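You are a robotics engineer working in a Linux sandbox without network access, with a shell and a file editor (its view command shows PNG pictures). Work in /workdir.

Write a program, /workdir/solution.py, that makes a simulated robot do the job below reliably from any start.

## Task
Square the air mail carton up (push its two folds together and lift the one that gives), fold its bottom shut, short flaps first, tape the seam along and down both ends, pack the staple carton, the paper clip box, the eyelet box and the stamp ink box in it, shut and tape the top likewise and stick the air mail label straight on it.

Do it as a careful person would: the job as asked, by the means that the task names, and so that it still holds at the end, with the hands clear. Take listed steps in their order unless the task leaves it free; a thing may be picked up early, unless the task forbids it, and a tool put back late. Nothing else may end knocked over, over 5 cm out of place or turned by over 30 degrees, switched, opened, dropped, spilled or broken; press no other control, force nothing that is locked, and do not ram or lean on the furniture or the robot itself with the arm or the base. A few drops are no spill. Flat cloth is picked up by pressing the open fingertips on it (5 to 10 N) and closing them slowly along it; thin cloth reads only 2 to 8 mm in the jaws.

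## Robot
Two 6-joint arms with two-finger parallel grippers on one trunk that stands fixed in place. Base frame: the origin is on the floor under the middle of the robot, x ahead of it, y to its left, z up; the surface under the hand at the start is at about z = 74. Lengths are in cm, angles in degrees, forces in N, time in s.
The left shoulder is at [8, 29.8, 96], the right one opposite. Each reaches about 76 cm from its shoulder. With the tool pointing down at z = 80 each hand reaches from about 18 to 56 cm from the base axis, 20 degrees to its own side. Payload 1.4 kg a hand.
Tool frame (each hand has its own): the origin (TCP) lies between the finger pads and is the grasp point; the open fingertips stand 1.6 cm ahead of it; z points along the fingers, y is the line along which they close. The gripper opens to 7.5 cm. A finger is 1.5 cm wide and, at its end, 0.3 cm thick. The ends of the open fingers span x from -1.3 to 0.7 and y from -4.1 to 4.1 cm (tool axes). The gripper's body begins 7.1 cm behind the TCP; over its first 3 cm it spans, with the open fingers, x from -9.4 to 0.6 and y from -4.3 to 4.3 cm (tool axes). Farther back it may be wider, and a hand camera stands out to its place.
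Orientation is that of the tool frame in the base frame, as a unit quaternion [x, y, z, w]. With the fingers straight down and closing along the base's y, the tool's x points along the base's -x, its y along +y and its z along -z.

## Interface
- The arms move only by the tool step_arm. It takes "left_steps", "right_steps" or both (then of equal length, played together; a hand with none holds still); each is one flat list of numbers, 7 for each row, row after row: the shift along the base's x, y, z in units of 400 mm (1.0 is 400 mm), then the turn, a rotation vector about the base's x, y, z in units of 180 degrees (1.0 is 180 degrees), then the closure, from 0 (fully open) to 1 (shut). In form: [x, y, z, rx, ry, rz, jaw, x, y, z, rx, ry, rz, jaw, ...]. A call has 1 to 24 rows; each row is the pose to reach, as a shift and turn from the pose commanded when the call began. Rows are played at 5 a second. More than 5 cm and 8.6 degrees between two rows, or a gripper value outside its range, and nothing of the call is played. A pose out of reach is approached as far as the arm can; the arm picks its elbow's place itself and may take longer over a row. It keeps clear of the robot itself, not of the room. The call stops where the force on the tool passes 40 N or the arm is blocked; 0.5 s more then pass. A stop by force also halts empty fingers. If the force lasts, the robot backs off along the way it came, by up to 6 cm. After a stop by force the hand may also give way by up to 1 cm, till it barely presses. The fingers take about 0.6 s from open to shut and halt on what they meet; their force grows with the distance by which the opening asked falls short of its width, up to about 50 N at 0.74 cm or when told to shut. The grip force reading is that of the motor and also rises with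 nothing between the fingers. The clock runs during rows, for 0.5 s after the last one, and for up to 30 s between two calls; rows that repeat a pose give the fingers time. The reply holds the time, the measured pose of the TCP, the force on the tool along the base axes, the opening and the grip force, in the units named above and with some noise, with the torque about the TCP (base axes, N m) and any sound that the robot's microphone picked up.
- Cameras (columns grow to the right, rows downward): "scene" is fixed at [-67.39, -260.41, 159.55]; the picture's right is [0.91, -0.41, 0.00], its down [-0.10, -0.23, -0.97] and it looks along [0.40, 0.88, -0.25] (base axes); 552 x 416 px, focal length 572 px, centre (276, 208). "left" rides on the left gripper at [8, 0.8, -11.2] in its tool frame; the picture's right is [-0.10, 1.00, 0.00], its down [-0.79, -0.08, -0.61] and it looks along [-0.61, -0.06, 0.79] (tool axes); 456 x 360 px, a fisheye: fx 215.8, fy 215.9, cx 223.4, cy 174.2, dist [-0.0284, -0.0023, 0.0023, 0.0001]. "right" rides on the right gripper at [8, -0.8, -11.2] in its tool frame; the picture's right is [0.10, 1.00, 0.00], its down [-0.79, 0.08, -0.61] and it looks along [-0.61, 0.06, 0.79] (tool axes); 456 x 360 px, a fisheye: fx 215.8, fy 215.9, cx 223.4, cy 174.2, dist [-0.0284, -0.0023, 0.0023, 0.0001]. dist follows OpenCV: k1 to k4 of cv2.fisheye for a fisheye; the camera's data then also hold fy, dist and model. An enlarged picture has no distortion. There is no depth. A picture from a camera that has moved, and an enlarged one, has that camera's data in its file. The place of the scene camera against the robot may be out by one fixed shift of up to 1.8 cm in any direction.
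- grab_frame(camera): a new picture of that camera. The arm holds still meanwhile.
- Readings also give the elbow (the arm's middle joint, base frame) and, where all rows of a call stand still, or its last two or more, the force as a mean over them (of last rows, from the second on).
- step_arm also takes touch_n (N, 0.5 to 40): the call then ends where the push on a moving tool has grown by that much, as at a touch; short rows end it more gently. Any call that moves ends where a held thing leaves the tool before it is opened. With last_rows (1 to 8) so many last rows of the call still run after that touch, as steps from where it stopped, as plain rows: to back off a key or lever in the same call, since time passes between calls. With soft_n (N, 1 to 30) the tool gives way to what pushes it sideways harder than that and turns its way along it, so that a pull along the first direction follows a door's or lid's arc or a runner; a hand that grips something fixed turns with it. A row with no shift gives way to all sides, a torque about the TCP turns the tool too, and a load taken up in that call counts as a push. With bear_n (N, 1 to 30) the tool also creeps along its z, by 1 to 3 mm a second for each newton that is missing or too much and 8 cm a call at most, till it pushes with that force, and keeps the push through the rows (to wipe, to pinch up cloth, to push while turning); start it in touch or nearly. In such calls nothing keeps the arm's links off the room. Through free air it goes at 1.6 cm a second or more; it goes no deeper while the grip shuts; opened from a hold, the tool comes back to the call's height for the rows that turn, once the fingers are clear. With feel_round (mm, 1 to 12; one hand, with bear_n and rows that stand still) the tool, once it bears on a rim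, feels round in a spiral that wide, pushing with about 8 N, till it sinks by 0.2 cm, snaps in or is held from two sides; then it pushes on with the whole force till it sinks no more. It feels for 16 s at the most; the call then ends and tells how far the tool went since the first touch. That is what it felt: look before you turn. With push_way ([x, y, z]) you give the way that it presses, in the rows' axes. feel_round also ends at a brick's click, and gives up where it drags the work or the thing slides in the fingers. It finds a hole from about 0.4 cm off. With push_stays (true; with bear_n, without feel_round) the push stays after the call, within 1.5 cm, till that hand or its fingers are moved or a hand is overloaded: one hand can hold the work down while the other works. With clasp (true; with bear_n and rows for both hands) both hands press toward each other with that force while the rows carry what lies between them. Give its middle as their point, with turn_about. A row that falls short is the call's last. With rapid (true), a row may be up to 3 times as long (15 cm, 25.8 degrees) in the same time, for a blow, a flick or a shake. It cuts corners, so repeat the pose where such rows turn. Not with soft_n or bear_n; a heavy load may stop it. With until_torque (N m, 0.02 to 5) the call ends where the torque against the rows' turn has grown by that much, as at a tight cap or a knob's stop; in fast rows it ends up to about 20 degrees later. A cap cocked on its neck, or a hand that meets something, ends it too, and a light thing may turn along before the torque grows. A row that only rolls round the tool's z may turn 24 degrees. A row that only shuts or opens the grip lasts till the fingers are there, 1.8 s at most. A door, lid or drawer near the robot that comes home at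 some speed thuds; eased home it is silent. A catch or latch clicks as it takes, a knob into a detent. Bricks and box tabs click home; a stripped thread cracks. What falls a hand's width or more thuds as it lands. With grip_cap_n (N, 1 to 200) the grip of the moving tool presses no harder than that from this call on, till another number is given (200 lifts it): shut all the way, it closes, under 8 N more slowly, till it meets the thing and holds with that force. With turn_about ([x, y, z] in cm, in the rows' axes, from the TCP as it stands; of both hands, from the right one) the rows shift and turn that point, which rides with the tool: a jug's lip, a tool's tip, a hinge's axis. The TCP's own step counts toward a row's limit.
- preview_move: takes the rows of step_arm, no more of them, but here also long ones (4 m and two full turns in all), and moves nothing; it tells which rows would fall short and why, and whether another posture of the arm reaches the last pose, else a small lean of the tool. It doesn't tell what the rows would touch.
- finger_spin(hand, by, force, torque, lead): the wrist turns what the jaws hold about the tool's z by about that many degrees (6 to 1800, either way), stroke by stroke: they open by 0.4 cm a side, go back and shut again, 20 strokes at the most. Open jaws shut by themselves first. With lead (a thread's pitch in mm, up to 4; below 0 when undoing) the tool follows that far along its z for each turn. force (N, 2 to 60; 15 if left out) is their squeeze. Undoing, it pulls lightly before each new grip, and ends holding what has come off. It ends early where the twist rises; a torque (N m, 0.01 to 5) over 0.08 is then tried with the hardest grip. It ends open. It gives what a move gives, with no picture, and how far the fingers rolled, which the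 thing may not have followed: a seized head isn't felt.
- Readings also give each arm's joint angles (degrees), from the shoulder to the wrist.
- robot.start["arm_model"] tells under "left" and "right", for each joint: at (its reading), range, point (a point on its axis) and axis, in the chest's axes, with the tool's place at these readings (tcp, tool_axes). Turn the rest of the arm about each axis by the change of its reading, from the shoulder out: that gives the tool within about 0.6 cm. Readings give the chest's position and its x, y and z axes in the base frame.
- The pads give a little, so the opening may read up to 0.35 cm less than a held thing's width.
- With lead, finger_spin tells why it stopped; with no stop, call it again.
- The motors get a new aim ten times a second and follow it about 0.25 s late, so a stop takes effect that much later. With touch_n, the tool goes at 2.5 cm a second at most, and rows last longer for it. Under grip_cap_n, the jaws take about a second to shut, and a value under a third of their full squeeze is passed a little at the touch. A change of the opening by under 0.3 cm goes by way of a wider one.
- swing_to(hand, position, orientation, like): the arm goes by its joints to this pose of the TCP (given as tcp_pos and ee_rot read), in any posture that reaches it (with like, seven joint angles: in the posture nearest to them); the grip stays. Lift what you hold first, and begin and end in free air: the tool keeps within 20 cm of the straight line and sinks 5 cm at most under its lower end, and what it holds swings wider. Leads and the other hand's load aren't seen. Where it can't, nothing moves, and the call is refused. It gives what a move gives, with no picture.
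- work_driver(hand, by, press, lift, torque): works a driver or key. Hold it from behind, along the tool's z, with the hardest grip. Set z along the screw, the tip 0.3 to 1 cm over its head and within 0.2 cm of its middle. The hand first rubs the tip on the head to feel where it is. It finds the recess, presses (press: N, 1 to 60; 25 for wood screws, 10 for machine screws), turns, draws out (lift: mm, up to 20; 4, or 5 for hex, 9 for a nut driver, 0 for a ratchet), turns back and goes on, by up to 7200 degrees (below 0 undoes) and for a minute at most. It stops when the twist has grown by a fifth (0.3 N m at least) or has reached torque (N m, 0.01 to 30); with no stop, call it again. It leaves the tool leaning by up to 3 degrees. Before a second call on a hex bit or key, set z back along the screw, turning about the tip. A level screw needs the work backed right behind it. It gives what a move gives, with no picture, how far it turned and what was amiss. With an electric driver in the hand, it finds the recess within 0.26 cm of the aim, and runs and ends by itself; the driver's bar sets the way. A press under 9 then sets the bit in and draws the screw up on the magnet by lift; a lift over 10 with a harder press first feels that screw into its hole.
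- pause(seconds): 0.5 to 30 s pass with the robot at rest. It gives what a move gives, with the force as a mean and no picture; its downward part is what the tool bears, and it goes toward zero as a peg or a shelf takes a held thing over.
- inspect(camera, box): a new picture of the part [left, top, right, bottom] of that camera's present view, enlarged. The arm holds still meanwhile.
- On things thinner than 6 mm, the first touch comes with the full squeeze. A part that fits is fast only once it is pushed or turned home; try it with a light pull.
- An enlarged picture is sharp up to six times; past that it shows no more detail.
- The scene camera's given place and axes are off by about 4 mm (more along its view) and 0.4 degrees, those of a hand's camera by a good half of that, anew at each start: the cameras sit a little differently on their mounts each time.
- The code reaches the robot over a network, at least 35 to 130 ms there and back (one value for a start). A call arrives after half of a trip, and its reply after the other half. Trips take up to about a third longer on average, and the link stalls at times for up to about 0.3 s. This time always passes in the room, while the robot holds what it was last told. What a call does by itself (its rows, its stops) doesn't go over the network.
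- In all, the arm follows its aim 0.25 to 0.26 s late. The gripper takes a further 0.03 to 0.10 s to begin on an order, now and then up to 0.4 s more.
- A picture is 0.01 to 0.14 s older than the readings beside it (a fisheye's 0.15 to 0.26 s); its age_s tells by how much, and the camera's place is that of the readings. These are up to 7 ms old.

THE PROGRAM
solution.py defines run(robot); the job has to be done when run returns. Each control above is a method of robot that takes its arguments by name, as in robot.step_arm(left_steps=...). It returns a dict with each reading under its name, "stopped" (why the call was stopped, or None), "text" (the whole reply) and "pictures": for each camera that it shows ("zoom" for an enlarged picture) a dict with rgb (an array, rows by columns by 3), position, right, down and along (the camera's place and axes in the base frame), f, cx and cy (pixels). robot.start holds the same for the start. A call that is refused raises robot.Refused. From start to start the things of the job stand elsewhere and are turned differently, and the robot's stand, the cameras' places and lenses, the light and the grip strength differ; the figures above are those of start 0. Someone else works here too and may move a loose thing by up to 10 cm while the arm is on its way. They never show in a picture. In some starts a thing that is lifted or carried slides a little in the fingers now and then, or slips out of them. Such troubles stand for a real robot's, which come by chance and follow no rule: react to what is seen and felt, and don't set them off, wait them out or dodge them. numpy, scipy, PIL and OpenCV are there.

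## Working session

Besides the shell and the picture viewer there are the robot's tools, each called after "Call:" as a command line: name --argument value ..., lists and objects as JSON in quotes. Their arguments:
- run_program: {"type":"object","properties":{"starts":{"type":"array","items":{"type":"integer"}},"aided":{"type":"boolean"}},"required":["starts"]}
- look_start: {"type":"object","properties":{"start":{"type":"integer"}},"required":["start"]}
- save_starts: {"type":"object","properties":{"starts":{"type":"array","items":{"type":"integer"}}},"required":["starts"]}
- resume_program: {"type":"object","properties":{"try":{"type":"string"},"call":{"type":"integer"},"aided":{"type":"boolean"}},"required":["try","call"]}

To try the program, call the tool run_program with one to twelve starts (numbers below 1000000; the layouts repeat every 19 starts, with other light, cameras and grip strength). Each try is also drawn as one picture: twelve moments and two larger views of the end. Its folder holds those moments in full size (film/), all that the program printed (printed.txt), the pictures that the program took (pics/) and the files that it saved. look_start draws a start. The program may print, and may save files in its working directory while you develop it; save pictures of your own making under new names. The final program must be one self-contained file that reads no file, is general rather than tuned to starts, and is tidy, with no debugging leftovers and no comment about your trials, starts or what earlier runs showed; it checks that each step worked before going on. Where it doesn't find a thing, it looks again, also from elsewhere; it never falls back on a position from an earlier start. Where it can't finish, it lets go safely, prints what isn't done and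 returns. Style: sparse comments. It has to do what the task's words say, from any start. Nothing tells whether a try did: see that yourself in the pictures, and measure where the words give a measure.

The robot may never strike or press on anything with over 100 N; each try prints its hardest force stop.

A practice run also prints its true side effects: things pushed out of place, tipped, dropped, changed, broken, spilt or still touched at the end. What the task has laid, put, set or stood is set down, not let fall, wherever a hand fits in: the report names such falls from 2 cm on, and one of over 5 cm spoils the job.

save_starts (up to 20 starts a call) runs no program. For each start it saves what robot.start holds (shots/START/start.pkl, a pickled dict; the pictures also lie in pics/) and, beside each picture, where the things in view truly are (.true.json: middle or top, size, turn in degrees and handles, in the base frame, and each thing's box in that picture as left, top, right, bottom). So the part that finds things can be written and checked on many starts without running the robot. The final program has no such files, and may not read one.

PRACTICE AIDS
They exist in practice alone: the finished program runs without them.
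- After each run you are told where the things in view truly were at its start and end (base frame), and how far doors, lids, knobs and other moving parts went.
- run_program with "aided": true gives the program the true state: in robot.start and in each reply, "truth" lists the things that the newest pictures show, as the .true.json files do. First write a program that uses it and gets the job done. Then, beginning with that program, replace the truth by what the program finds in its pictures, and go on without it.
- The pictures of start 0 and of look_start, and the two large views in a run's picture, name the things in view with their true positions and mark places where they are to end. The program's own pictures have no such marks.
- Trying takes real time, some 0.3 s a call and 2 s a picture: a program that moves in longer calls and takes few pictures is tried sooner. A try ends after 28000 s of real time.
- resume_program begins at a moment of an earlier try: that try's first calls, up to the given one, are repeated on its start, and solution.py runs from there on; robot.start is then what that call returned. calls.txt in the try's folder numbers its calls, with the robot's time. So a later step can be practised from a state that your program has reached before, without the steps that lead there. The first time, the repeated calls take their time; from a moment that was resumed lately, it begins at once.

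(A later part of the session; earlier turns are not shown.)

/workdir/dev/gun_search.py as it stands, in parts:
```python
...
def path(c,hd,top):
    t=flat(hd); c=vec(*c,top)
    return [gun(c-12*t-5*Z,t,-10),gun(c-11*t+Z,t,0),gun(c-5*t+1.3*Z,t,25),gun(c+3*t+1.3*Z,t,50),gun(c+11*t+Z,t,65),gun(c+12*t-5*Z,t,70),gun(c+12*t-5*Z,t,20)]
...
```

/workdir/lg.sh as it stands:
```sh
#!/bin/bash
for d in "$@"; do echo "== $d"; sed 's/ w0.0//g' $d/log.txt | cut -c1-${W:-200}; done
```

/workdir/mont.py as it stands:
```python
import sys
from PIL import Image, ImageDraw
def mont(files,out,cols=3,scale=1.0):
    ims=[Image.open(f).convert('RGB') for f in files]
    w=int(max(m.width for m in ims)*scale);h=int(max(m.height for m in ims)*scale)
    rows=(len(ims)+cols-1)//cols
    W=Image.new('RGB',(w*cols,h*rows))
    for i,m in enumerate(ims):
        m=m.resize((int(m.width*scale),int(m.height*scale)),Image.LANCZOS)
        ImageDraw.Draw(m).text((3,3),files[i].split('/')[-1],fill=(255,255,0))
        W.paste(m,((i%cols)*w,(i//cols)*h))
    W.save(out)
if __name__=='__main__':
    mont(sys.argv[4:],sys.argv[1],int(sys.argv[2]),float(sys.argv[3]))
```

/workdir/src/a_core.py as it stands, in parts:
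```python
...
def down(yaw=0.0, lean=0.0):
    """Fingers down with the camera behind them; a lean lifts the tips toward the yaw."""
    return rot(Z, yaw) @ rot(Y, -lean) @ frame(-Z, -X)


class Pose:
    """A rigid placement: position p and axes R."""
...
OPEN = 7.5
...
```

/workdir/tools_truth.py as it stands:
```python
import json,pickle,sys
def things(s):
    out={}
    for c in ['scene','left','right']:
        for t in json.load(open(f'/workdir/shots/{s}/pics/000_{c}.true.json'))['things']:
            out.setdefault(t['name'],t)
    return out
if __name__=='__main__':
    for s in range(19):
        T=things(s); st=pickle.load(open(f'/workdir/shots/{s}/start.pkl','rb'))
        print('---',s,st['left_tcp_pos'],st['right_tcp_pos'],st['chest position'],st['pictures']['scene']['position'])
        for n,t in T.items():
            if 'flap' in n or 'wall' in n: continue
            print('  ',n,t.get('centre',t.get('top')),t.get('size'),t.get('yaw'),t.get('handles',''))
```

Call:
run_program --starts '[4,23,61,80]' --aided true

```text
start 4: the program ran to its end; ended at 51 s after 27 calls; force stops 1, the hardest at 40 N; side effects: none; picture: runs/010_start4/film.png
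truly, at the start (base frame, cm): staple carton middle [28.8, 49.4, 75.5], turned -51.0 degrees; air mail carton inside top [35.5, 17.0, 81.3], turned -90.0 degrees; paper clip box middle [38.0, 52.9, 75.2], turned 113.0 degrees; eyelet box middle [51.8, 34.5, 75.4], turned 41.0 degrees; stamp ink box middle [52.1, 46.6, 75.7], turned -137.0 degrees; air mail label middle [53.5, -35.0, 81.5], turned -90.0 degrees; air mail carton back bottom flap middle [31.4, 3.0, 75.1], turned to 0.0 degrees (shut 90.0, open 0.0); air mail carton right bottom flap middle [31.8, -0.5, 74.4], turned to -0.0 degrees (shut 90.0, open 0.0); air mail carton back wall middle [40.0, 3.0, 75.1], turned to 178.0 degrees (shut 90.0, open 0.0); air mail carton front bottom flap middle [31.4, 17.0, 74.2], turned to 0.0 degrees (shut 90.0, open 0.0); air mail carton right wall middle [40.0, -0.5, 74.4], turned to 2.0 degrees (shut 90.0, open 0.0); air mail carton left bottom flap middle [31.8, 20.5, 74.8], turned to 0.0 degrees (shut 90.0, open 0.0); air mail carton left wall middle [40.0, 20.5, 74.8], turned to 2.0 degrees (shut 90.0, open 0.0); air mail carton back top flap middle [48.6, 3.0, 75.1], turned to 0.0 degrees (shut 90.0, open 0.0); air mail carton front top flap middle [48.6, 17.0, 74.2], turned to 0.0 degrees (shut 90.0, open 0.0); air mail carton left top flap middle [48.2, 20.5, 74.8], turned to 0.0 degrees (shut 90.0, open 0.0)
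truly, at the end (base frame, cm): air mail carton middle [38.0, 2.9, 86.1], turned -69.0 degrees; staple carton middle [28.8, 49.4, 75.5], turned -51.0 degrees; air mail carton inside top [44.7, 5.5, 90.6], turned -69.0 degrees; paper clip box middle [38.0, 52.9, 75.2], turned 113.0 degrees; eyelet box middle [52.0, 36.7, 75.4], turned 32.0 degrees; stamp ink box middle [52.1, 46.6, 75.7], turned -137.0 degrees; air mail label middle [53.5, -35.0, 81.5], turned -90.0 degrees; air mail carton left wall middle [41.4, 12.7, 86.1], turned to 66.4 degrees (shut 90.0, open 0.0); air mail carton left bottom flap middle [41.4, 12.7, 94.4], turned to -0.0 degrees (shut 90.0, open 0.0); air mail carton right wall middle [48.9, -7.3, 86.1], turned to 66.4 degrees (shut 90.0, open 0.0); air mail carton right bottom flap middle [48.9, -7.3, 94.4], turned to -0.0 degrees (shut 90.0, open 0.0); blue tape gun middle [39.9, -21.7, 76.9], turned 9.0 degrees; air mail carton right top flap middle [48.9, -7.3, 77.9], turned to -0.0 degrees (shut 90.0, open 0.0); air mail carton front bottom flap middle [38.0, 2.9, 94.8], turned to 0.1 degrees (shut 90.0, open 0.0); air mail carton front top flap middle [38.0, 2.9, 77.5], turned to -0.1 degrees (shut 90.0, open 0.0); air mail carton back wall middle [52.3, 2.5, 86.1], turned to 113.6 degrees (shut 90.0, open 0.0)
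truly, parts that move: air mail carton back bottom flap turns from 90 (shut) to 0 (open) degrees: 0 at the start, 0 to 0 on the way, 0 at the end; air mail carton right bottom flap turns from 90 (shut) to 0 (open) degrees: -0 at the start, -0 to -0 on the way, -0 at the end; air mail carton back wall turns from 90 (shut) to 0 (open) degrees: 178 at the start, 45 to 178 on the way, 113.6 at the end; air mail carton front bottom flap turns from 90 (shut) to 0 (open) degrees: 0 at the start, 0 to 0.1 on the way, 0.1 at the end; air mail carton right wall turns from 90 (shut) to 0 (open) degrees: 2 at the start, 2 to 135 on the way, 66.4 at the end; air mail carton left bottom flap turns from 90 (shut) to 0 (open) degrees: 0 at the start, 0 to 0 on the way, -0 at the end; air mail carton left wall turns from 90 (shut) to 0 (open) degrees: 2 at the start, 2 to 135 on the way, 66.4 at the end; air mail carton back top flap turns from 90 (shut) to 0 (open) degrees: 0 at the start, 0 to 0 on the way, 0 at the end

start 23: the program ran to its end; ended at 24 s after 14 calls; force stops 0; side effects: air carton is still touched; air carton right is still touched; picture: runs/010_start23/film.png
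truly, at the start (base frame, cm): staple carton middle [28.8, 49.4, 75.5], turned -51.0 degrees; air mail carton inside top [35.5, 17.0, 81.3], turned -90.0 degrees; paper clip box middle [38.0, 52.9, 75.2], turned 113.0 degrees; eyelet box middle [51.8, 34.5, 75.4], turned 41.0 degrees; stamp ink box middle [52.1, 46.6, 75.7], turned -137.0 degrees; air mail label middle [53.5, -35.0, 81.5], turned -90.0 degrees; air mail carton back bottom flap middle [31.4, 3.0, 75.1], turned to 0.0 degrees (shut 90.0, open 0.0); air mail carton right bottom flap middle [31.8, -0.5, 74.4], turned to -0.0 degrees (shut 90.0, open 0.0); air mail carton back wall middle [40.0, 3.0, 75.1], turned to 178.0 degrees (shut 90.0, open 0.0); air mail carton left bottom flap middle [31.8, 20.5, 74.8], turned to 0.0 degrees (shut 90.0, open 0.0); air mail carton right wall middle [40.0, -0.5, 74.4], turned to 2.0 degrees (shut 90.0, open 0.0); air mail carton front bottom flap middle [31.4, 17.0, 74.2], turned to 0.0 degrees (shut 90.0, open 0.0); air mail carton left wall middle [40.0, 20.5, 74.8], turned to 2.0 degrees (shut 90.0, open 0.0); air mail carton back top flap middle [48.6, 3.0, 75.1], turned to 0.0 degrees (shut 90.0, open 0.0); air mail carton front top flap middle [48.6, 17.0, 74.2], turned to 0.0 degrees (shut 90.0, open 0.0); air mail carton left top flap middle [48.2, 20.5, 74.8], turned to 0.0 degrees (shut 90.0, open 0.0)
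truly, at the end (base frame, cm): staple carton middle [28.8, 49.4, 75.5], turned -51.0 degrees; air mail carton inside top [35.6, 23.8, 83.0], turned -93.0 degrees; paper clip box middle [38.0, 52.9, 75.2], turned 113.0 degrees; eyelet box middle [51.9, 35.3, 75.4], turned 40.0 degrees; stamp ink box middle [52.1, 46.6, 75.7], turned -137.0 degrees; air mail label middle [53.5, -35.0, 81.5], turned -90.0 degrees; air mail carton left wall middle [40.2, 25.9, 75.9], turned to 2.0 degrees (shut 90.0, open 0.0); air mail carton right wall middle [39.2, 5.1, 79.0], turned to 2.0 degrees (shut 90.0, open 0.0); air mail carton left bottom flap middle [32.0, 26.3, 75.9], turned to 0.0 degrees (shut 90.0, open 0.0); air mail carton left top flap middle [48.5, 25.5, 75.9], turned to 0.0 degrees (shut 90.0, open 0.0); air mail carton right top flap middle [47.4, 4.7, 79.0], turned to -0.0 degrees (shut 90.0, open 0.0); air mail carton back wall middle [39.4, 8.7, 79.0], turned to 178.0 degrees (shut 90.0, open 0.0); air mail carton right bottom flap middle [30.9, 5.6, 79.0], turned to -0.0 degrees (shut 90.0, open 0.0); air mail carton front bottom flap middle [31.4, 22.8, 75.9], turned to 0.0 degrees (shut 90.0, open 0.0); air mail carton back top flap middle [48.0, 8.3, 79.0], turned to 0.0 degrees (shut 90.0, open 0.0); air mail carton back bottom flap middle [30.7, 9.2, 79.0], turned to 0.0 degrees (shut 90.0, open 0.0)
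truly, parts that move: air mail carton back bottom flap turns from 90 (shut) to 0 (open) degrees: 0 at the start, 0 to 0 on the way, 0 at the end; air mail carton right bottom flap turns from 90 (shut) to 0 (open) degrees: -0 at the start, -0 to -0 on the way, -0 at the end; air mail carton back wall turns from 90 (shut) to 0 (open) degrees: 178 at the start, 178 to 178 on the way, 178 at the end; air mail carton left bottom flap turns from 90 (shut) to 0 (open) degrees: 0 at the start, 0 to 0 on the way, 0 at the end; air mail carton right wall turns from 90 (shut) to 0 (open) degrees: 2 at the start, 2 to 2 on the way, 2 at the end; air mail carton front bottom flap turns from 90 (shut) to 0 (open) degrees: 0 at the start, 0 to 0 on the way, 0 at the end; air mail carton left wall turns from 90 (shut) to 0 (open) degrees: 2 at the start, 2 to 2 on the way, 2 at the end; air mail carton back top flap turns from 90 (shut) to 0 (open) degrees: 0 at the start, 0 to 0 on the way, 0 at the end

start 61: the program ran to its end; ended at 62 s after 40 calls; force stops 0; side effects: air carton left bottom is still touched; ac gun is still touched; picture: runs/010_start61/film.png
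truly, at the start (base frame, cm): staple carton middle [28.8, 49.4, 75.5], turned -51.0 degrees; air mail carton inside top [35.5, 17.0, 81.3], turned -90.0 degrees; paper clip box middle [38.0, 52.9, 75.2], turned 113.0 degrees; eyelet box middle [51.8, 34.5, 75.4], turned 41.0 degrees; stamp ink box middle [52.1, 46.6, 75.7], turned -137.0 degrees; air mail label middle [53.5, -35.0, 81.5], turned -90.0 degrees; air mail carton back bottom flap middle [31.4, 3.0, 75.1], turned to 0.0 degrees (shut 90.0, open 0.0); air mail carton right bottom flap middle [31.8, -0.5, 74.4], turned to -0.0 degrees (shut 90.0, open 0.0); air mail carton back wall middle [40.0, 3.0, 75.1], turned to 178.0 degrees (shut 90.0, open 0.0); air mail carton right wall middle [40.0, -0.5, 74.4], turned to 2.0 degrees (shut 90.0, open 0.0); air mail carton front bottom flap middle [31.4, 17.0, 74.2], turned to 0.0 degrees (shut 90.0, open 0.0); air mail carton left bottom flap middle [31.8, 20.5, 74.8], turned to 0.0 degrees (shut 90.0, open 0.0); air mail carton back top flap middle [48.6, 3.0, 75.1], turned to 0.0 degrees (shut 90.0, open 0.0); air mail carton left wall middle [40.0, 20.5, 74.8], turned to 2.0 degrees (shut 90.0, open 0.0); blue tape gun middle [39.9, -21.6, 76.9], turned 10.0 degrees; air mail carton left top flap middle [48.2, 20.5, 74.8], turned to 0.0 degrees (shut 90.0, open 0.0)
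truly, at the end (base frame, cm): staple carton middle [28.8, 49.4, 75.5], turned -51.0 degrees; air mail carton inside top [35.5, 17.0, 81.4], turned -90.0 degrees; paper clip box middle [38.0, 52.9, 75.2], turned 113.0 degrees; eyelet box middle [51.8, 34.5, 75.4], turned 41.0 degrees; stamp ink box middle [52.1, 46.6, 75.7], turned -137.0 degrees; air mail label middle [53.5, -35.0, 81.5], turned -90.0 degrees; air mail carton left bottom flap middle [31.8, 20.5, 74.8], turned to 0.6 degrees (shut 90.0, open 0.0); blue tape gun middle [48.0, -3.1, 88.6], turned 138.0 degrees; air mail carton front bottom flap middle [31.4, 17.0, 74.2], turned to -0.1 degrees (shut 90.0, open 0.0); air mail carton left wall middle [40.0, 20.5, 74.8], turned to 2.0 degrees (shut 90.0, open 0.0); air mail carton right top flap middle [48.2, -0.5, 74.4], turned to -0.1 degrees (shut 90.0, open 0.0); air mail carton back top flap middle [48.6, 3.0, 75.0], turned to 0.6 degrees (shut 90.0, open 0.0); air mail carton left top flap middle [48.3, 20.5, 74.8], turned to 0.0 degrees (shut 90.0, open 0.0); air mail carton right wall middle [40.0, -0.5, 74.4], turned to 2.0 degrees (shut 90.0, open 0.0); air mail carton back wall middle [40.0, 3.0, 75.1], turned to 178.0 degrees (shut 90.0, open 0.0); air mail carton back bottom flap middle [31.4, 3.0, 75.1], turned to 0.0 degrees (shut 90.0, open 0.0)
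truly, parts that move: air mail carton back bottom flap turns from 90 (shut) to 0 (open) degrees: 0 at the start, 0 to 0 on the way, 0 at the end; air mail carton right bottom flap turns from 90 (shut) to 0 (open) degrees: -0 at the start, -0 to -0 on the way, -0 at the end; air mail carton back wall turns from 90 (shut) to 0 (open) degrees: 178 at the start, 178 to 178 on the way, 178 at the end; air mail carton right wall turns from 90 (shut) to 0 (open) degrees: 2 at the start, 2 to 2 on the way, 2 at the end; air mail carton front bottom flap turns from 90 (shut) to 0 (open) degrees: 0 at the start, -0.1 to 0 on the way, -0.1 at the end; air mail carton left bottom flap turns from 90 (shut) to 0 (open) degrees: 0 at the start, 0 to 0.6 on the way, 0.6 at the end; air mail carton back top flap turns from 90 (shut) to 0 (open) degrees: 0 at the start, 0 to 0.6 on the way, 0.6 at the end; air mail carton left wall turns from 90 (shut) to 0 (open) degrees: 2 at the start, 2 to 2 on the way, 2 at the end

start 80: the program ran to its end; ended at 54 s after 38 calls; force stops 0; side effects: air carton left bottom is still touched; ac gun is still touched; picture: runs/010_start80/film.png
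truly, at the start (base frame, cm): staple carton middle [28.8, 49.4, 75.5], turned -51.0 degrees; air mail carton inside top [35.5, 17.0, 81.3], turned -90.0 degrees; paper clip box middle [38.0, 52.9, 75.2], turned 113.0 degrees; eyelet box middle [51.8, 34.5, 75.4], turned 41.0 degrees; stamp ink box middle [52.1, 46.6, 75.7], turned -137.0 degrees; air mail label middle [53.5, -35.0, 81.5], turned -90.0 degrees; air mail carton back bottom flap middle [31.4, 3.0, 75.1], turned to 0.0 degrees (shut 90.0, open 0.0); air mail carton right bottom flap middle [31.8, -0.5, 74.4], turned to -0.0 degrees (shut 90.0, open 0.0); air mail carton back wall middle [40.0, 3.0, 75.1], turned to 178.0 degrees (shut 90.0, open 0.0); air mail carton right wall middle [40.0, -0.5, 74.4], turned to 2.0 degrees (shut 90.0, open 0.0); air mail carton left bottom flap middle [31.8, 20.5, 74.8], turned to 0.0 degrees (shut 90.0, open 0.0); air mail carton front bottom flap middle [31.4, 17.0, 74.2], turned to 0.0 degrees (shut 90.0, open 0.0); air mail carton left wall middle [40.0, 20.5, 74.8], turned to 2.0 degrees (shut 90.0, open 0.0); air mail carton back top flap middle [48.6, 3.0, 75.1], turned to 0.0 degrees (shut 90.0, open 0.0); air mail carton right top flap middle [48.2, -0.5, 74.4], turned to -0.0 degrees (shut 90.0, open 0.0); air mail carton left top flap middle [48.2, 20.5, 74.8], turned to 0.0 degrees (shut 90.0, open 0.0)
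truly, at the end (base frame, cm): staple carton middle [28.8, 49.4, 75.5], turned -51.0 degrees; air mail carton inside top [35.5, 17.0, 81.4], turned -90.0 degrees; paper clip box middle [38.0, 52.9, 75.2], turned 113.0 degrees; eyelet box middle [51.8, 34.5, 75.4], turned 41.0 degrees; stamp ink box middle [52.1, 46.6, 75.7], turned -137.0 degrees; air mail label middle [53.5, -35.0, 81.5], turned -90.0 degrees; air mail carton left bottom flap middle [31.8, 20.5, 74.8], turned to 0.6 degrees (shut 90.0, open 0.0); blue tape gun middle [48.4, -2.9, 84.0], turned 138.0 degrees; air mail carton front bottom flap middle [31.4, 17.0, 74.2], turned to -0.1 degrees (shut 90.0, open 0.0); air mail carton left wall middle [40.0, 20.5, 74.8], turned to 2.0 degrees (shut 90.0, open 0.0); air mail carton right top flap middle [48.2, -0.5, 74.4], turned to -0.1 degrees (shut 90.0, open 0.0); air mail carton back top flap middle [48.6, 3.0, 75.0], turned to 0.5 degrees (shut 90.0, open 0.0); air mail carton right wall middle [40.0, -0.5, 74.4], turned to 2.0 degrees (shut 90.0, open 0.0); air mail carton back wall middle [40.0, 3.0, 75.1], turned to 178.0 degrees (shut 90.0, open 0.0); air mail carton left top flap middle [48.2, 20.5, 74.8], turned to 0.0 degrees (shut 90.0, open 0.0); air mail carton front top flap middle [48.6, 17.0, 74.2], turned to 0.0 degrees (shut 90.0, open 0.0)
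truly, parts that move: air mail carton back bottom flap turns from 90 (shut) to 0 (open) degrees: 0 at the start, 0 to 0 on the way, 0 at the end; air mail carton right bottom flap turns from 90 (shut) to 0 (open) degrees: -0 at the start, -0 to -0 on the way, -0 at the end; air mail carton back wall turns from 90 (shut) to 0 (open) degrees: 178 at the start, 178 to 178 on the way, 178 at the end; air mail carton right wall turns from 90 (shut) to 0 (open) degrees: 2 at the start, 2 to 2 on the way, 2 at the end; air mail carton left bottom flap turns from 90 (shut) to 0 (open) degrees: 0 at the start, 0 to 0.6 on the way, 0.6 at the end; air mail carton front bottom flap turns from 90 (shut) to 0 (open) degrees: 0 at the start, -0.1 to 0 on the way, -0.1 at the end; air mail carton left wall turns from 90 (shut) to 0 (open) degrees: 2 at the start, 2 to 2 on the way, 2 at the end; air mail carton back top flap turns from 90 (shut) to 0 (open) degrees: 0 at the start, 0 to 0.6 on the way, 0.5 at the end
```

```bash
cd /workdir && W=175 ./lg.sh runs/010_start{4,23,61,80}; python3 mont.py pics/m.png 5 0.7 runs/010_start61/s_*.png runs/010_start80/s_*{run,th*,away}.png
```

```text
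== runs/010_start4
[7] table | l (40.4 35.0 73.9) e(0.4 0.5 -0.3) F(0 0 3) | r (39.9 -6.5 74.9) e(-0.1 -0.0 0.6) F(-0 2 6) w0.4  
   [8 step_arm] STOP stopped in row 5 (right hand): the force on the tool passed its limit at 40 N (the readings are from after the stop); the commanded pose is now the me
[8] slid | l (40.3 34.4 74.2) e(0.0 0.0 0.0) F(-2 0 -0) | r (39.9 -5.5 74.5) e(0.0 0.0 0.0) F(0 -1 -1) w0.4  
[9] held | l (39.8 32.4 74.0) e(-0.4 -1.8 -0.3) r(-4 2 0) F(-1 -1 1) | r (39.9 -4.0 74.9) e(0.1 1.5 0.3) F(1 -0 0) w0.4  
[10] pre | l (40.0 31.9 73.9) e(-0.3 -0.6 -0.1) r(-3 1 1) F(1 9 6) | r (39.5 -2.6 75.6) e(-0.3 1.4 0.6) r(4 -0 2) F(-2 -6 -1) w0.5  
[11] shrunk 1.7 | l (40.0 31.8 73.9) e(-0.3 -0.0 -0.0) F(0 12 7) | r (39.1 0.4 83.2) e(-0.8 0.3 -0.2) F(-3 -13 7) w0.5  lw=36
[12] fork | l (40.0 32.0 73.9) e(-0.3 0.1 -0.0) F(-1 7 7) | r (39.6 1.7 84.6) e(-0.9 0.5 0.4) F(-2 -8 4) w2.0  lw=41
[13] 90 | l (40.1 32.0 73.9) e(-0.2 0.1 0.0) F(-0 7 6) | r (40.1 12.1 89.3) e(-0.4 0.9 1.0) F(-2 -3 9) w1.9  lw=92
[14] left off | l (40.8 44.9 83.7) e(0.5 0.0 -0.7) F(-0 -0 -0) | r (40.1 12.2 89.3) e(-0.4 0.9 1.0) F(-2 -2 10) w1.9  lw=92
[15] 135 | r (39.9 21.2 85.6) e(-0.6 -0.1 1.4) F(0 -5 12) w1.9  lw=135
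[18] free | r (40.3 6.0 89.5) e(-0.2 0.4 -0.6) F(2 2 0) w2.0  lw=79
[40.15 18.7  81.25] [ 1.   -0.03 -0.  ] [0.03 1.   0.  ] lw=79
CHECKPOINT squared call 19 t=36
q1 [17, 37] [np.float64(3.7), np.float64(3.7)]
[21] clasped | l (40.3 29.4 80.9) e(-0.2 -0.3 -0.4) F(1 6 -0) | r (39.7 7.9 81.7) e(-0.1 0.2 0.4) F(-1 -6 1)  lw=84
[17, 23, 28, 31, 34, 32, 23, 15, 5]
[23] turned | l (40.2 12.9 90.3) e(0.1 -1.0 0.5) r(-3 -1 1) F(-2 1 -1) | r (39.9 -6.5 90.7) e(-0.1 1.5 0.8) r(3 -0 0) F(-2 -1 1)  lw=68
[44.3   2.85 88.05] [-0.2  -0.   -0.98] [ 0.03  1.   -0.01]
[25] set | l (40.4 12.7 86.9) e(0.3 -1.2 1.2) r(-3 -1 1) F(0 -0 0) | r (40.1 -6.3 87.2) e(0.1 1.7 1.6) r(3 -1 0) F(0 -0 0)  lw=66
[45.15  2.7  86.1 ] [-0. -0. -1.] [0.03 1.   0.  ]
CHECKPOINT stood call 27 t=51
== runs/010_start23
[7] table | l (40.2 35.1 74.0) e(0.2 0.4 -0.3) F(-2 0 4) | r (39.8 -6.5 74.8) e(-0.2 -0.2 0.5) F(-0 3 5) w0.2  
[8] slid | l (40.8 32.2 74.0) e(0.8 1.9 0.1) r(3 -2 0) F(2 7 5) | r (39.9 -2.8 74.4) e(-0.1 -1.0 -0.3) F(-2 -4 3) w0.2  
[9] held | l (40.8 32.2 74.0) e(0.7 0.1 -0.0) F(-0 5 3) | r (39.9 -2.8 74.5) e(-0.1 0.0 0.0) F(-1 -6 3) w0.2  
[10] pre | l (40.7 32.2 74.0) e(0.7 -0.0 -0.0) F(-0 8 4) | r (39.9 -2.6 74.6) e(-0.1 0.2 0.1) F(0 -9 1) w0.1  
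[11] shrunk 0.2 | l (40.5 32.4 73.9) e(0.5 0.2 -0.0) F(-1 9 6) | r (39.2 -1.6 80.1) e(-0.8 -1.6 -2.3) r(-4 2 0) F(-1 -16 1) w0.1  
[12] shrunk 0.4 | l (40.5 32.4 73.9) e(0.5 0.3 -0.0) F(1 14 9) | r (39.1 -1.3 80.4) e(-0.8 -1.4 -2.0) r(-4 2 0) F(-0 -20 2) w0.1  
[13] shrunk 0.6 | l (40.5 32.6 73.9) e(0.5 0.5 -0.0) F(2 19 9) | r (38.9 -0.9 80.4) e(-1.1 -1.0 -2.0) r(-3 2 1) F(-1 -21 2) w0.1  
[14] shrunk 0.8 | l (40.4 32.5 73.9) e(0.4 0.4 -0.0) F(1 22 10) | r (38.8 -0.8 80.5) e(-1.1 -0.9 -2.0) r(-3 2 1) F(-2 -25 4)  
== runs/010_start61
[4] gripped | r (31.8 -24.6 74.9) e(0.2 0.2 0.3) F(-1 -1 3) w2.2  
[5] lifted | r (31.6 -24.8 86.1) e(0.0 0.0 -0.5) F(-0 -0 -5) w2.2  
([39.7, -22.1, 87.8], 8.0, 1)
[7] turned | r (28.3 -21.3 86.6) e(0.2 -0.1 0.0) F(3 0 -3) w2.2  
[9] down | r (28.3 -21.1 74.9) e(0.2 0.0 0.3) F(-1 -1 1) w2.2  
([34.0, -28.1, 76.9], -62.0, 0)
[15] gripped | r (30.1 -24.0 74.9) e(0.1 0.2 0.3) F(-1 0 2) w2.2  
([33.9, -28.2, 76.9], -64.0, 0)
[17] lifted | r (29.8 -24.3 88.2) e(-0.2 -0.1 -0.4) F(0 -0 -5) w2.2  
([33.4, -28.5, 90.2], -64.0, 1)
[19] over | r (50.6 -3.5 99.0) e(-0.4 -0.2 0.0) F(-2 -1 -5) w2.2  
([50.5, -6.0, 93.2], 156.0, 89)
CHECKPOINT over call 22 t=38
[23] press | r (51.0 -3.3 96.1) e(-0.0 0.0 0.1) F(-0 0 -2) w2.2  
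[25] run | r (48.4 -0.8 96.2) e(0.4 -0.0 0.2) F(2 1 -3) w2.2  
[26] run | r (45.3 1.8 96.3) e(0.5 -0.0 0.3) F(2 1 -2) w2.2  
[27] run | r (42.2 4.4 96.4) e(0.4 0.1 0.3) F(1 0 -2) w2.2  
['blue tape gun']
[29] up | r (41.8 4.1 98.6) e(-0.1 -0.2 -0.4) F(-0 -0 -6) w2.2  
[30] up | r (41.9 4.3 101.6) e(0.1 -0.1 -0.3) F(-0 -0 -5) w2.2  
[31] up | r (41.9 4.3 104.5) e(0.0 -0.0 -0.5) F(0 -1 -5) w2.2  
[33] th-30 | r (48.8 -1.5 100.9) e(-0.2 0.1 0.2) F(-2 -1 -4) w2.2  
[35] th-60 | r (53.3 -5.3 92.6) e(-0.2 0.1 0.2) F(-2 -0 -3) w2.2  
[37] th-80 | r (54.5 -6.1 86.0) e(0.1 0.2 0.4) F(-1 -0 -3) w2.2  
[39] away | r (52.3 -4.4 91.5) e(0.1 -0.1 -0.2) F(1 0 -5) w2.2  
== runs/010_start80
[4] gripped | r (31.8 -24.7 74.9) e(0.1 0.1 0.3) F(-0 -1 2) w2.2  
[5] lifted | r (31.5 -24.7 86.0) e(-0.1 0.0 -0.5) F(-0 -0 -5) w2.2  
([39.7, -22.1, 87.8], 7.0, 1)
[7] turned | r (28.3 -21.4 86.5) e(0.2 -0.2 -0.1) F(2 0 -5) w2.2  
[9] down | r (28.4 -21.1 74.9) e(0.3 0.0 0.3) F(-1 -1 4) w2.2  
([34.1, -28.1, 76.9], -62.0, 0)
[15] gripped | r (30.4 -24.0 74.9) e(0.3 0.2 0.3) F(-1 0 2) w2.2  
([34.1, -28.1, 76.9], -64.0, 0)
[17] lifted | r (29.9 -24.3 88.2) e(-0.1 -0.1 -0.4) F(-0 0 -5) w2.2  
([33.5, -28.4, 90.0], -64.0, 2)
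[19] over | r (50.8 -3.5 99.1) e(-0.2 -0.2 0.1) F(-1 -0 -3) w2.2  
([50.7, -5.9, 93.3], 150.0, 89)
CHECKPOINT over call 22 t=38
[23] press | r (50.9 -3.4 95.8) e(-0.1 0.0 -0.1) F(-0 -0 2) w2.2  
[25] run | r (48.4 -1.0 96.0) e(0.5 -0.2 -0.0) F(2 -0 2) w2.2  
[26] run | r (45.3 1.7 96.1) e(0.5 -0.1 0.1) F(2 -0 2) w2.2  
[27] run | r (42.3 4.2 96.1) e(0.5 -0.1 0.1) F(2 0 2) w2.2  
['blue tape gun']
[29] th-20 | r (46.6 0.1 93.8) e(-0.2 -0.1 0.1) F(-1 -0 -3) w2.2  
[31] th-38 | r (50.3 -3.0 90.0) e(-0.2 -0.1 0.2) F(-2 -0 -3) w2.2  
[33] th-52 | r (51.4 -3.7 88.3) e(-0.1 0.0 0.4) F(-2 -0 -3) w2.2  
   [35 step_arm] right hand out of reach, approached as far as the arm can: row 3 (row 3: joint 4 at its end (1 is at the shoulder); short by 0.8 cm and 4.0 degrees)
[35] th-66 | r (51.7 -3.8 87.5) e(0.0 0.0 0.0) F(-1 -1 -2) w2.2  
   [37 step_arm] right hand out of reach, approached as far as the arm can: row 1 (row 1: joint 4 at its end (1 is at the shoulder); short by 0.9 cm and 2.0 degrees)
[37] away | r (51.8 -3.5 88.5) e(0.0 0.0 0.0) F(-2 -0 -5) w2.2  
```

View /workdir/pics/m.png

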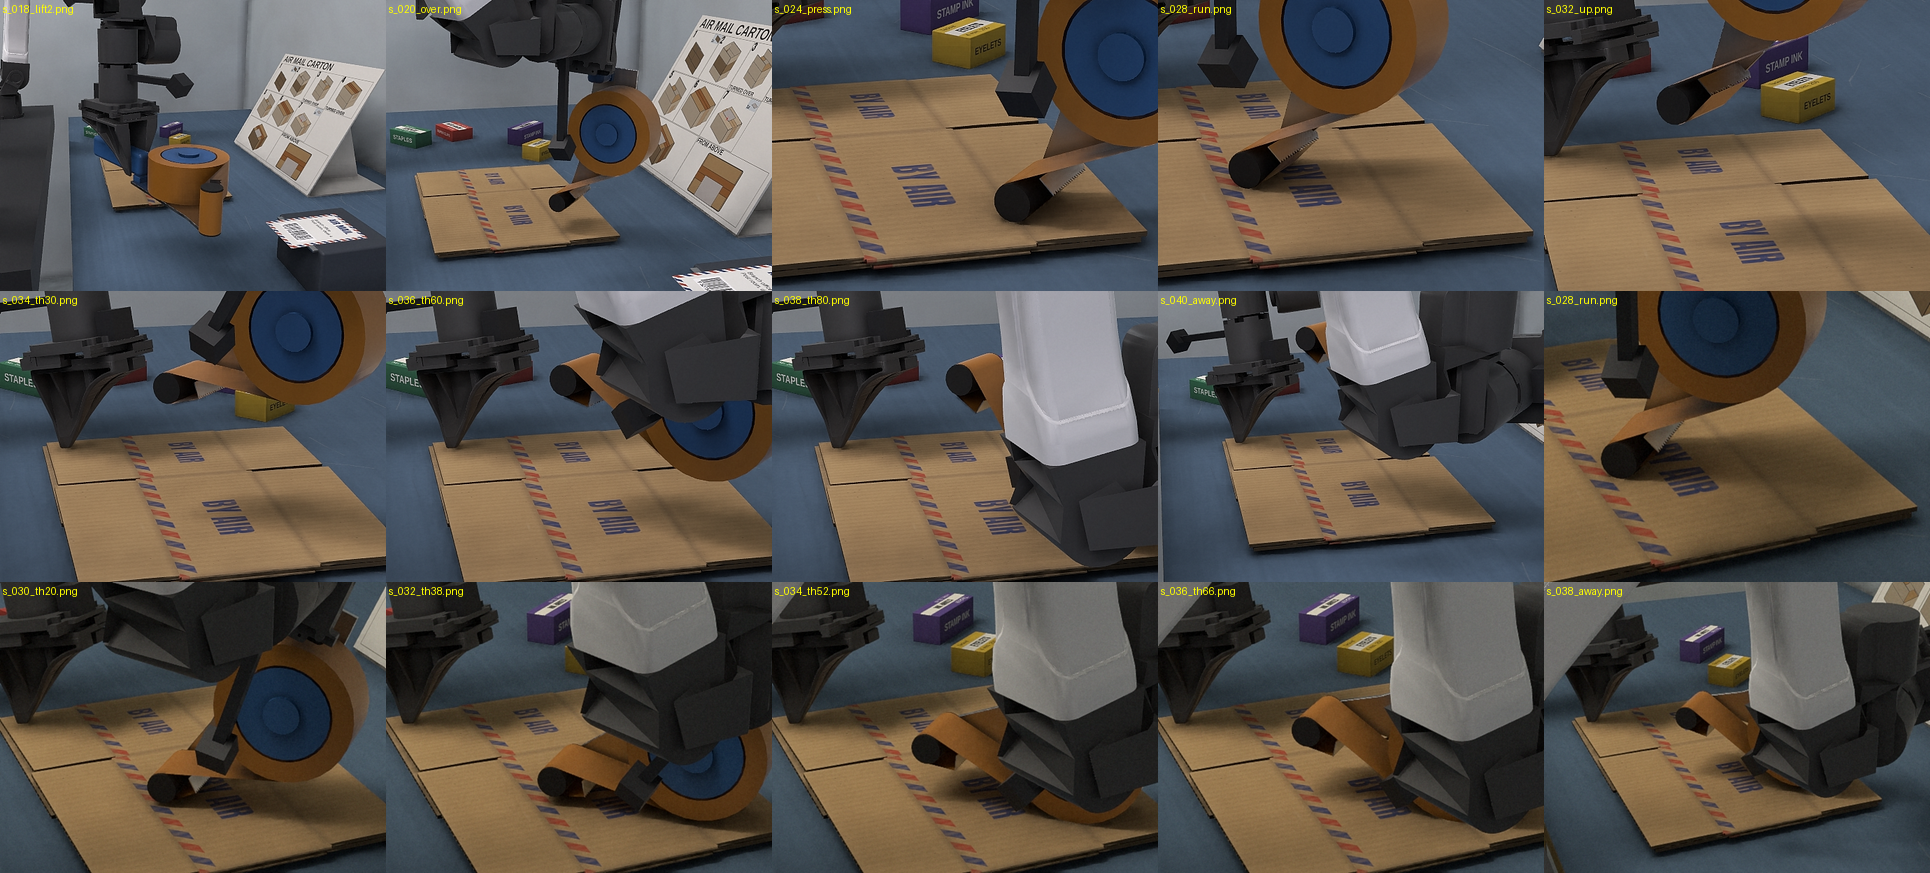

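```bash
cd /workdir && ls runs/010_start4/film; python3 mont.py pics/m.png 3 1 runs/010_start4/s_*q1*.png runs/010_start80/s_*_press.png $(ls runs/010_start4/film/* | sed -n '8,10p')
```

```text
00_0s.png
01_7s.png
02_7s.png
03_13s.png
04_20s.png
05_25s.png
06_25s.png
07_32s.png
08_39s.png
09_47s.png
10_47s.png
11_51s.png
```

View /workdir/pics/m.png

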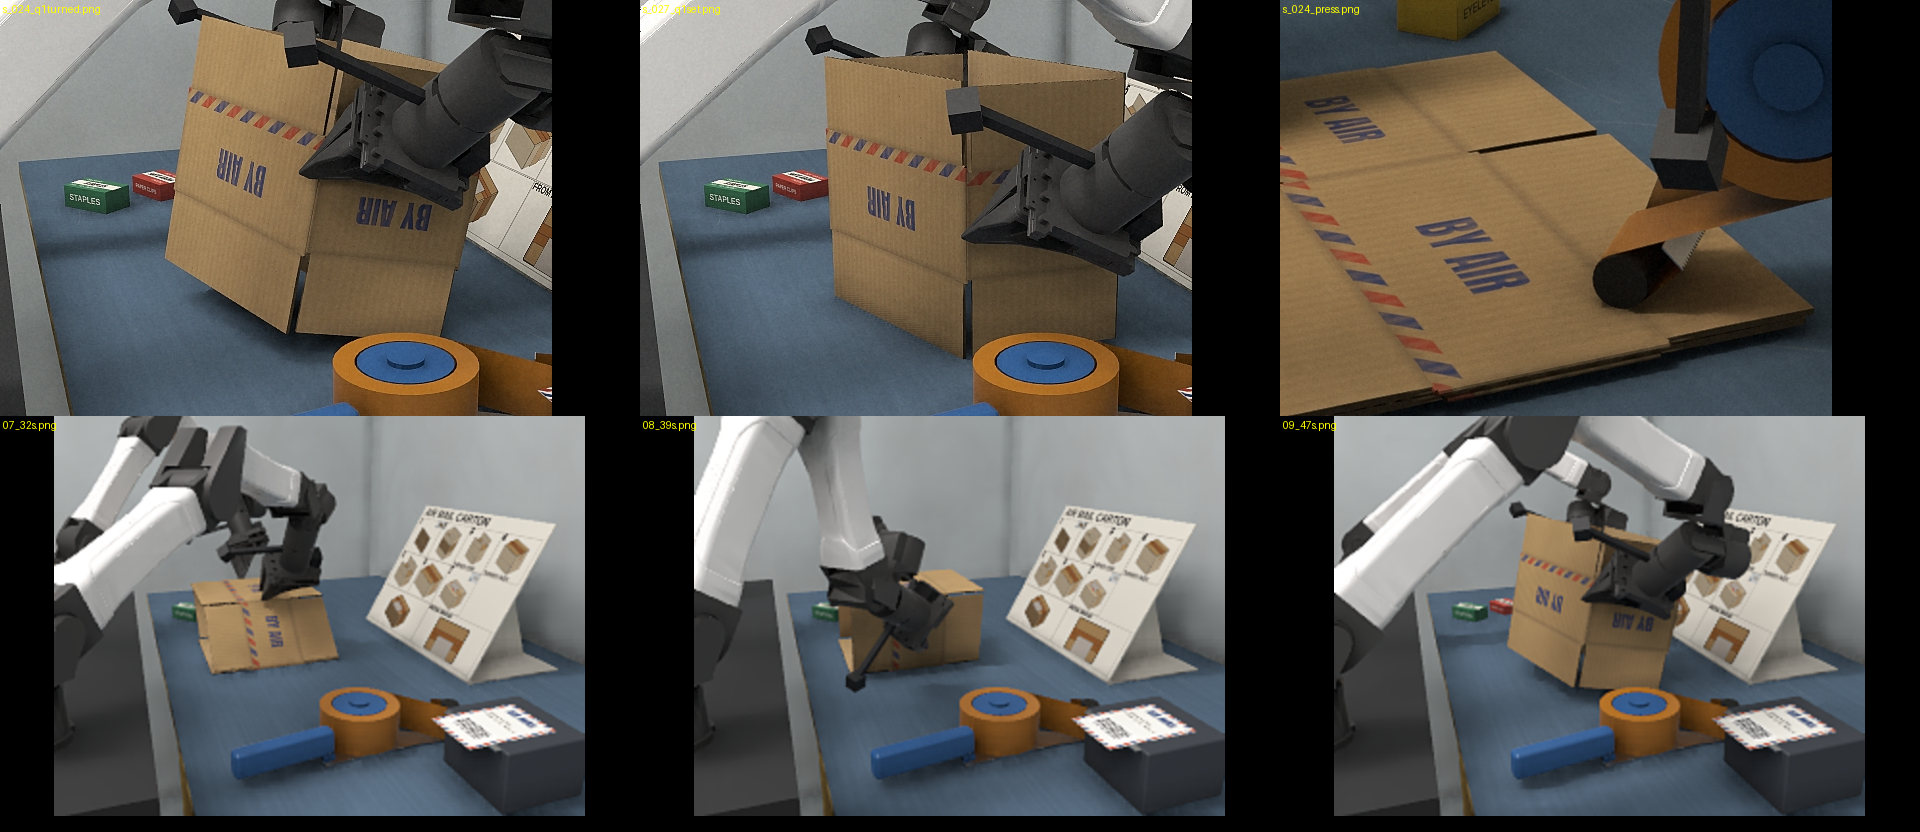

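```bash
cd /workdir
cat > dev/tables.py <<'E'
import pickle,numpy as np,cv2,sys
sys.path.insert(0,'/workdir')
from tools_truth import things
def proj(pic,P):
    P=P-np.array(pic['position']); x,y,z=P@np.array(pic['right']),P@np.array(pic['down']),P@np.array(pic['along'])
    if 'dist' in pic:
        r=np.hypot(x,y)+1e-9; t=np.arctan2(r,z); k=pic['dist']; td=t*(1+k[0]*t**2+k[1]*t**4+k[2]*t**6+k[3]*t**8)
        return pic['cx']+pic['f']*td*x/r,pic['cy']+pic['fy']*td*y/r
    return pic['cx']+pic['f']*x/z,pic['cy']+pic['f']*y/z
s=2.6; ims=[]
xs,ys=np.meshgrid(np.arange(95,0,-1/s),np.arange(70,-70,-1/s),indexing='ij')
for n in range(19):
    st=pickle.load(open(f'shots/{n}/start.pkl','rb'))['pictures']
    P=np.stack([xs,ys,np.full_like(xs,74)],-1)
    u,v=proj(st['scene'],P)
    im=cv2.remap(st['scene']['rgb'],u.astype('f4'),v.astype('f4'),cv2.INTER_LINEAR)[:,:,::-1].copy()
    px=lambda x,y:(int((70-y)*s),int((95-x)*s))
    for x in (20,40,60): cv2.line(im,px(x,70),px(x,-70),(0,255,255),1)
    cv2.line(im,px(0,0),px(95,0),(0,255,255),1)
    T=things(n)
    cv2.putText(im,str(n),(3,16),0,.6,(255,255,255),2)
    ims.append(im)
    print(n,' '.join('%s(%.0f,%.0f)'%(k.split()[0][:4],*t['centre'][:2]) for k,t in T.items() if k.split()[0] in('staple','paper','eyelet','stamp')), 'inside',T.get('air mail carton inside',{}).get('top'),T.get('air mail carton inside',{}).get('yaw'))
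ims.append(ims[0]*0)
cv2.imwrite('pics/m.png',np.vstack([np.hstack(ims[i:i+5]) for i in range(0,20,5)]))
E
python3 dev/tables.py
```

```text
0 stap(49,24) pape(36,44) eyel(49,42) stam(58,34) inside [36.6, -1.0, 81.3] -58.0
1 stap(23,43) pape(33,40) eyel(50,22) stam(47,36) inside [20.6, 15.3, 81.3] -92.0
2 stap(39,27) pape(45,41) eyel(53,29) stam(68,34) inside [43.3, 6.5, 81.3] -44.0
3 stap(56,45) pape(35,41) eyel(32,27) stam(63,28) inside [51.3, 5.8, 81.3] -138.0
4 stap(29,49) pape(38,53) eyel(52,34) stam(52,47) inside [35.5, 17.0, 81.3] -90.0
5 stap(46,37) pape(24,38) eyel(47,24) stam(38,46) inside [32.9, 5.1, 81.3] -31.0
6 stap(34,25) pape(60,36) eyel(29,34) stam(46,52) inside [27.7, 4.1, 81.3] -94.0
7 stap(30,24) pape(56,39) eyel(46,26) stam(44,36) inside [26.4, 6.0, 81.3] -72.0
8 stap(43,45) pape(58,34) eyel(63,20) stam(28,36) inside [39.4, 16.3, 81.3] -72.0
9 stap(46,19) pape(61,25) eyel(74,23) stam(49,48) inside [43.5, 1.1, 81.3] -77.0
10 stap(39,47) pape(68,43) eyel(53,24) stam(55,52) inside [44.2, 8.7, 81.3] -88.0
11 stap(47,2) pape(47,25) eyel(40,41) stam(51,14) inside [25.5, 2.0, 81.3] -90.0
12 stap(25,45) pape(31,33) eyel(40,26) stam(58,15) inside [35.5, 12.0, 81.3] -90.0
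13 stap(24,32) pape(44,42) eyel(42,29) stam(55,22) inside [34.6, 13.9, 81.3] -129.0
14 stap(40,34) pape(48,50) eyel(57,40) stam(69,34) inside [41.2, 8.5, 81.3] 9.0
15 stap(55,35) pape(24,31) eyel(35,26) stam(42,40) inside [32.3, 1.8, 81.3] -61.0
16 stap(63,28) pape(49,22) eyel(56,41) stam(68,17) inside [34.5, 3.7, 81.3] -80.0
17 stap(30,16) pape(56,34) eyel(42,15) stam(38,29) inside [48.5, -4.1, 81.3] 158.0
18 stap(43,22) pape(59,28) eyel(54,8) stam(59,41) inside [31.5, 2.6, 81.3] -68.0
```

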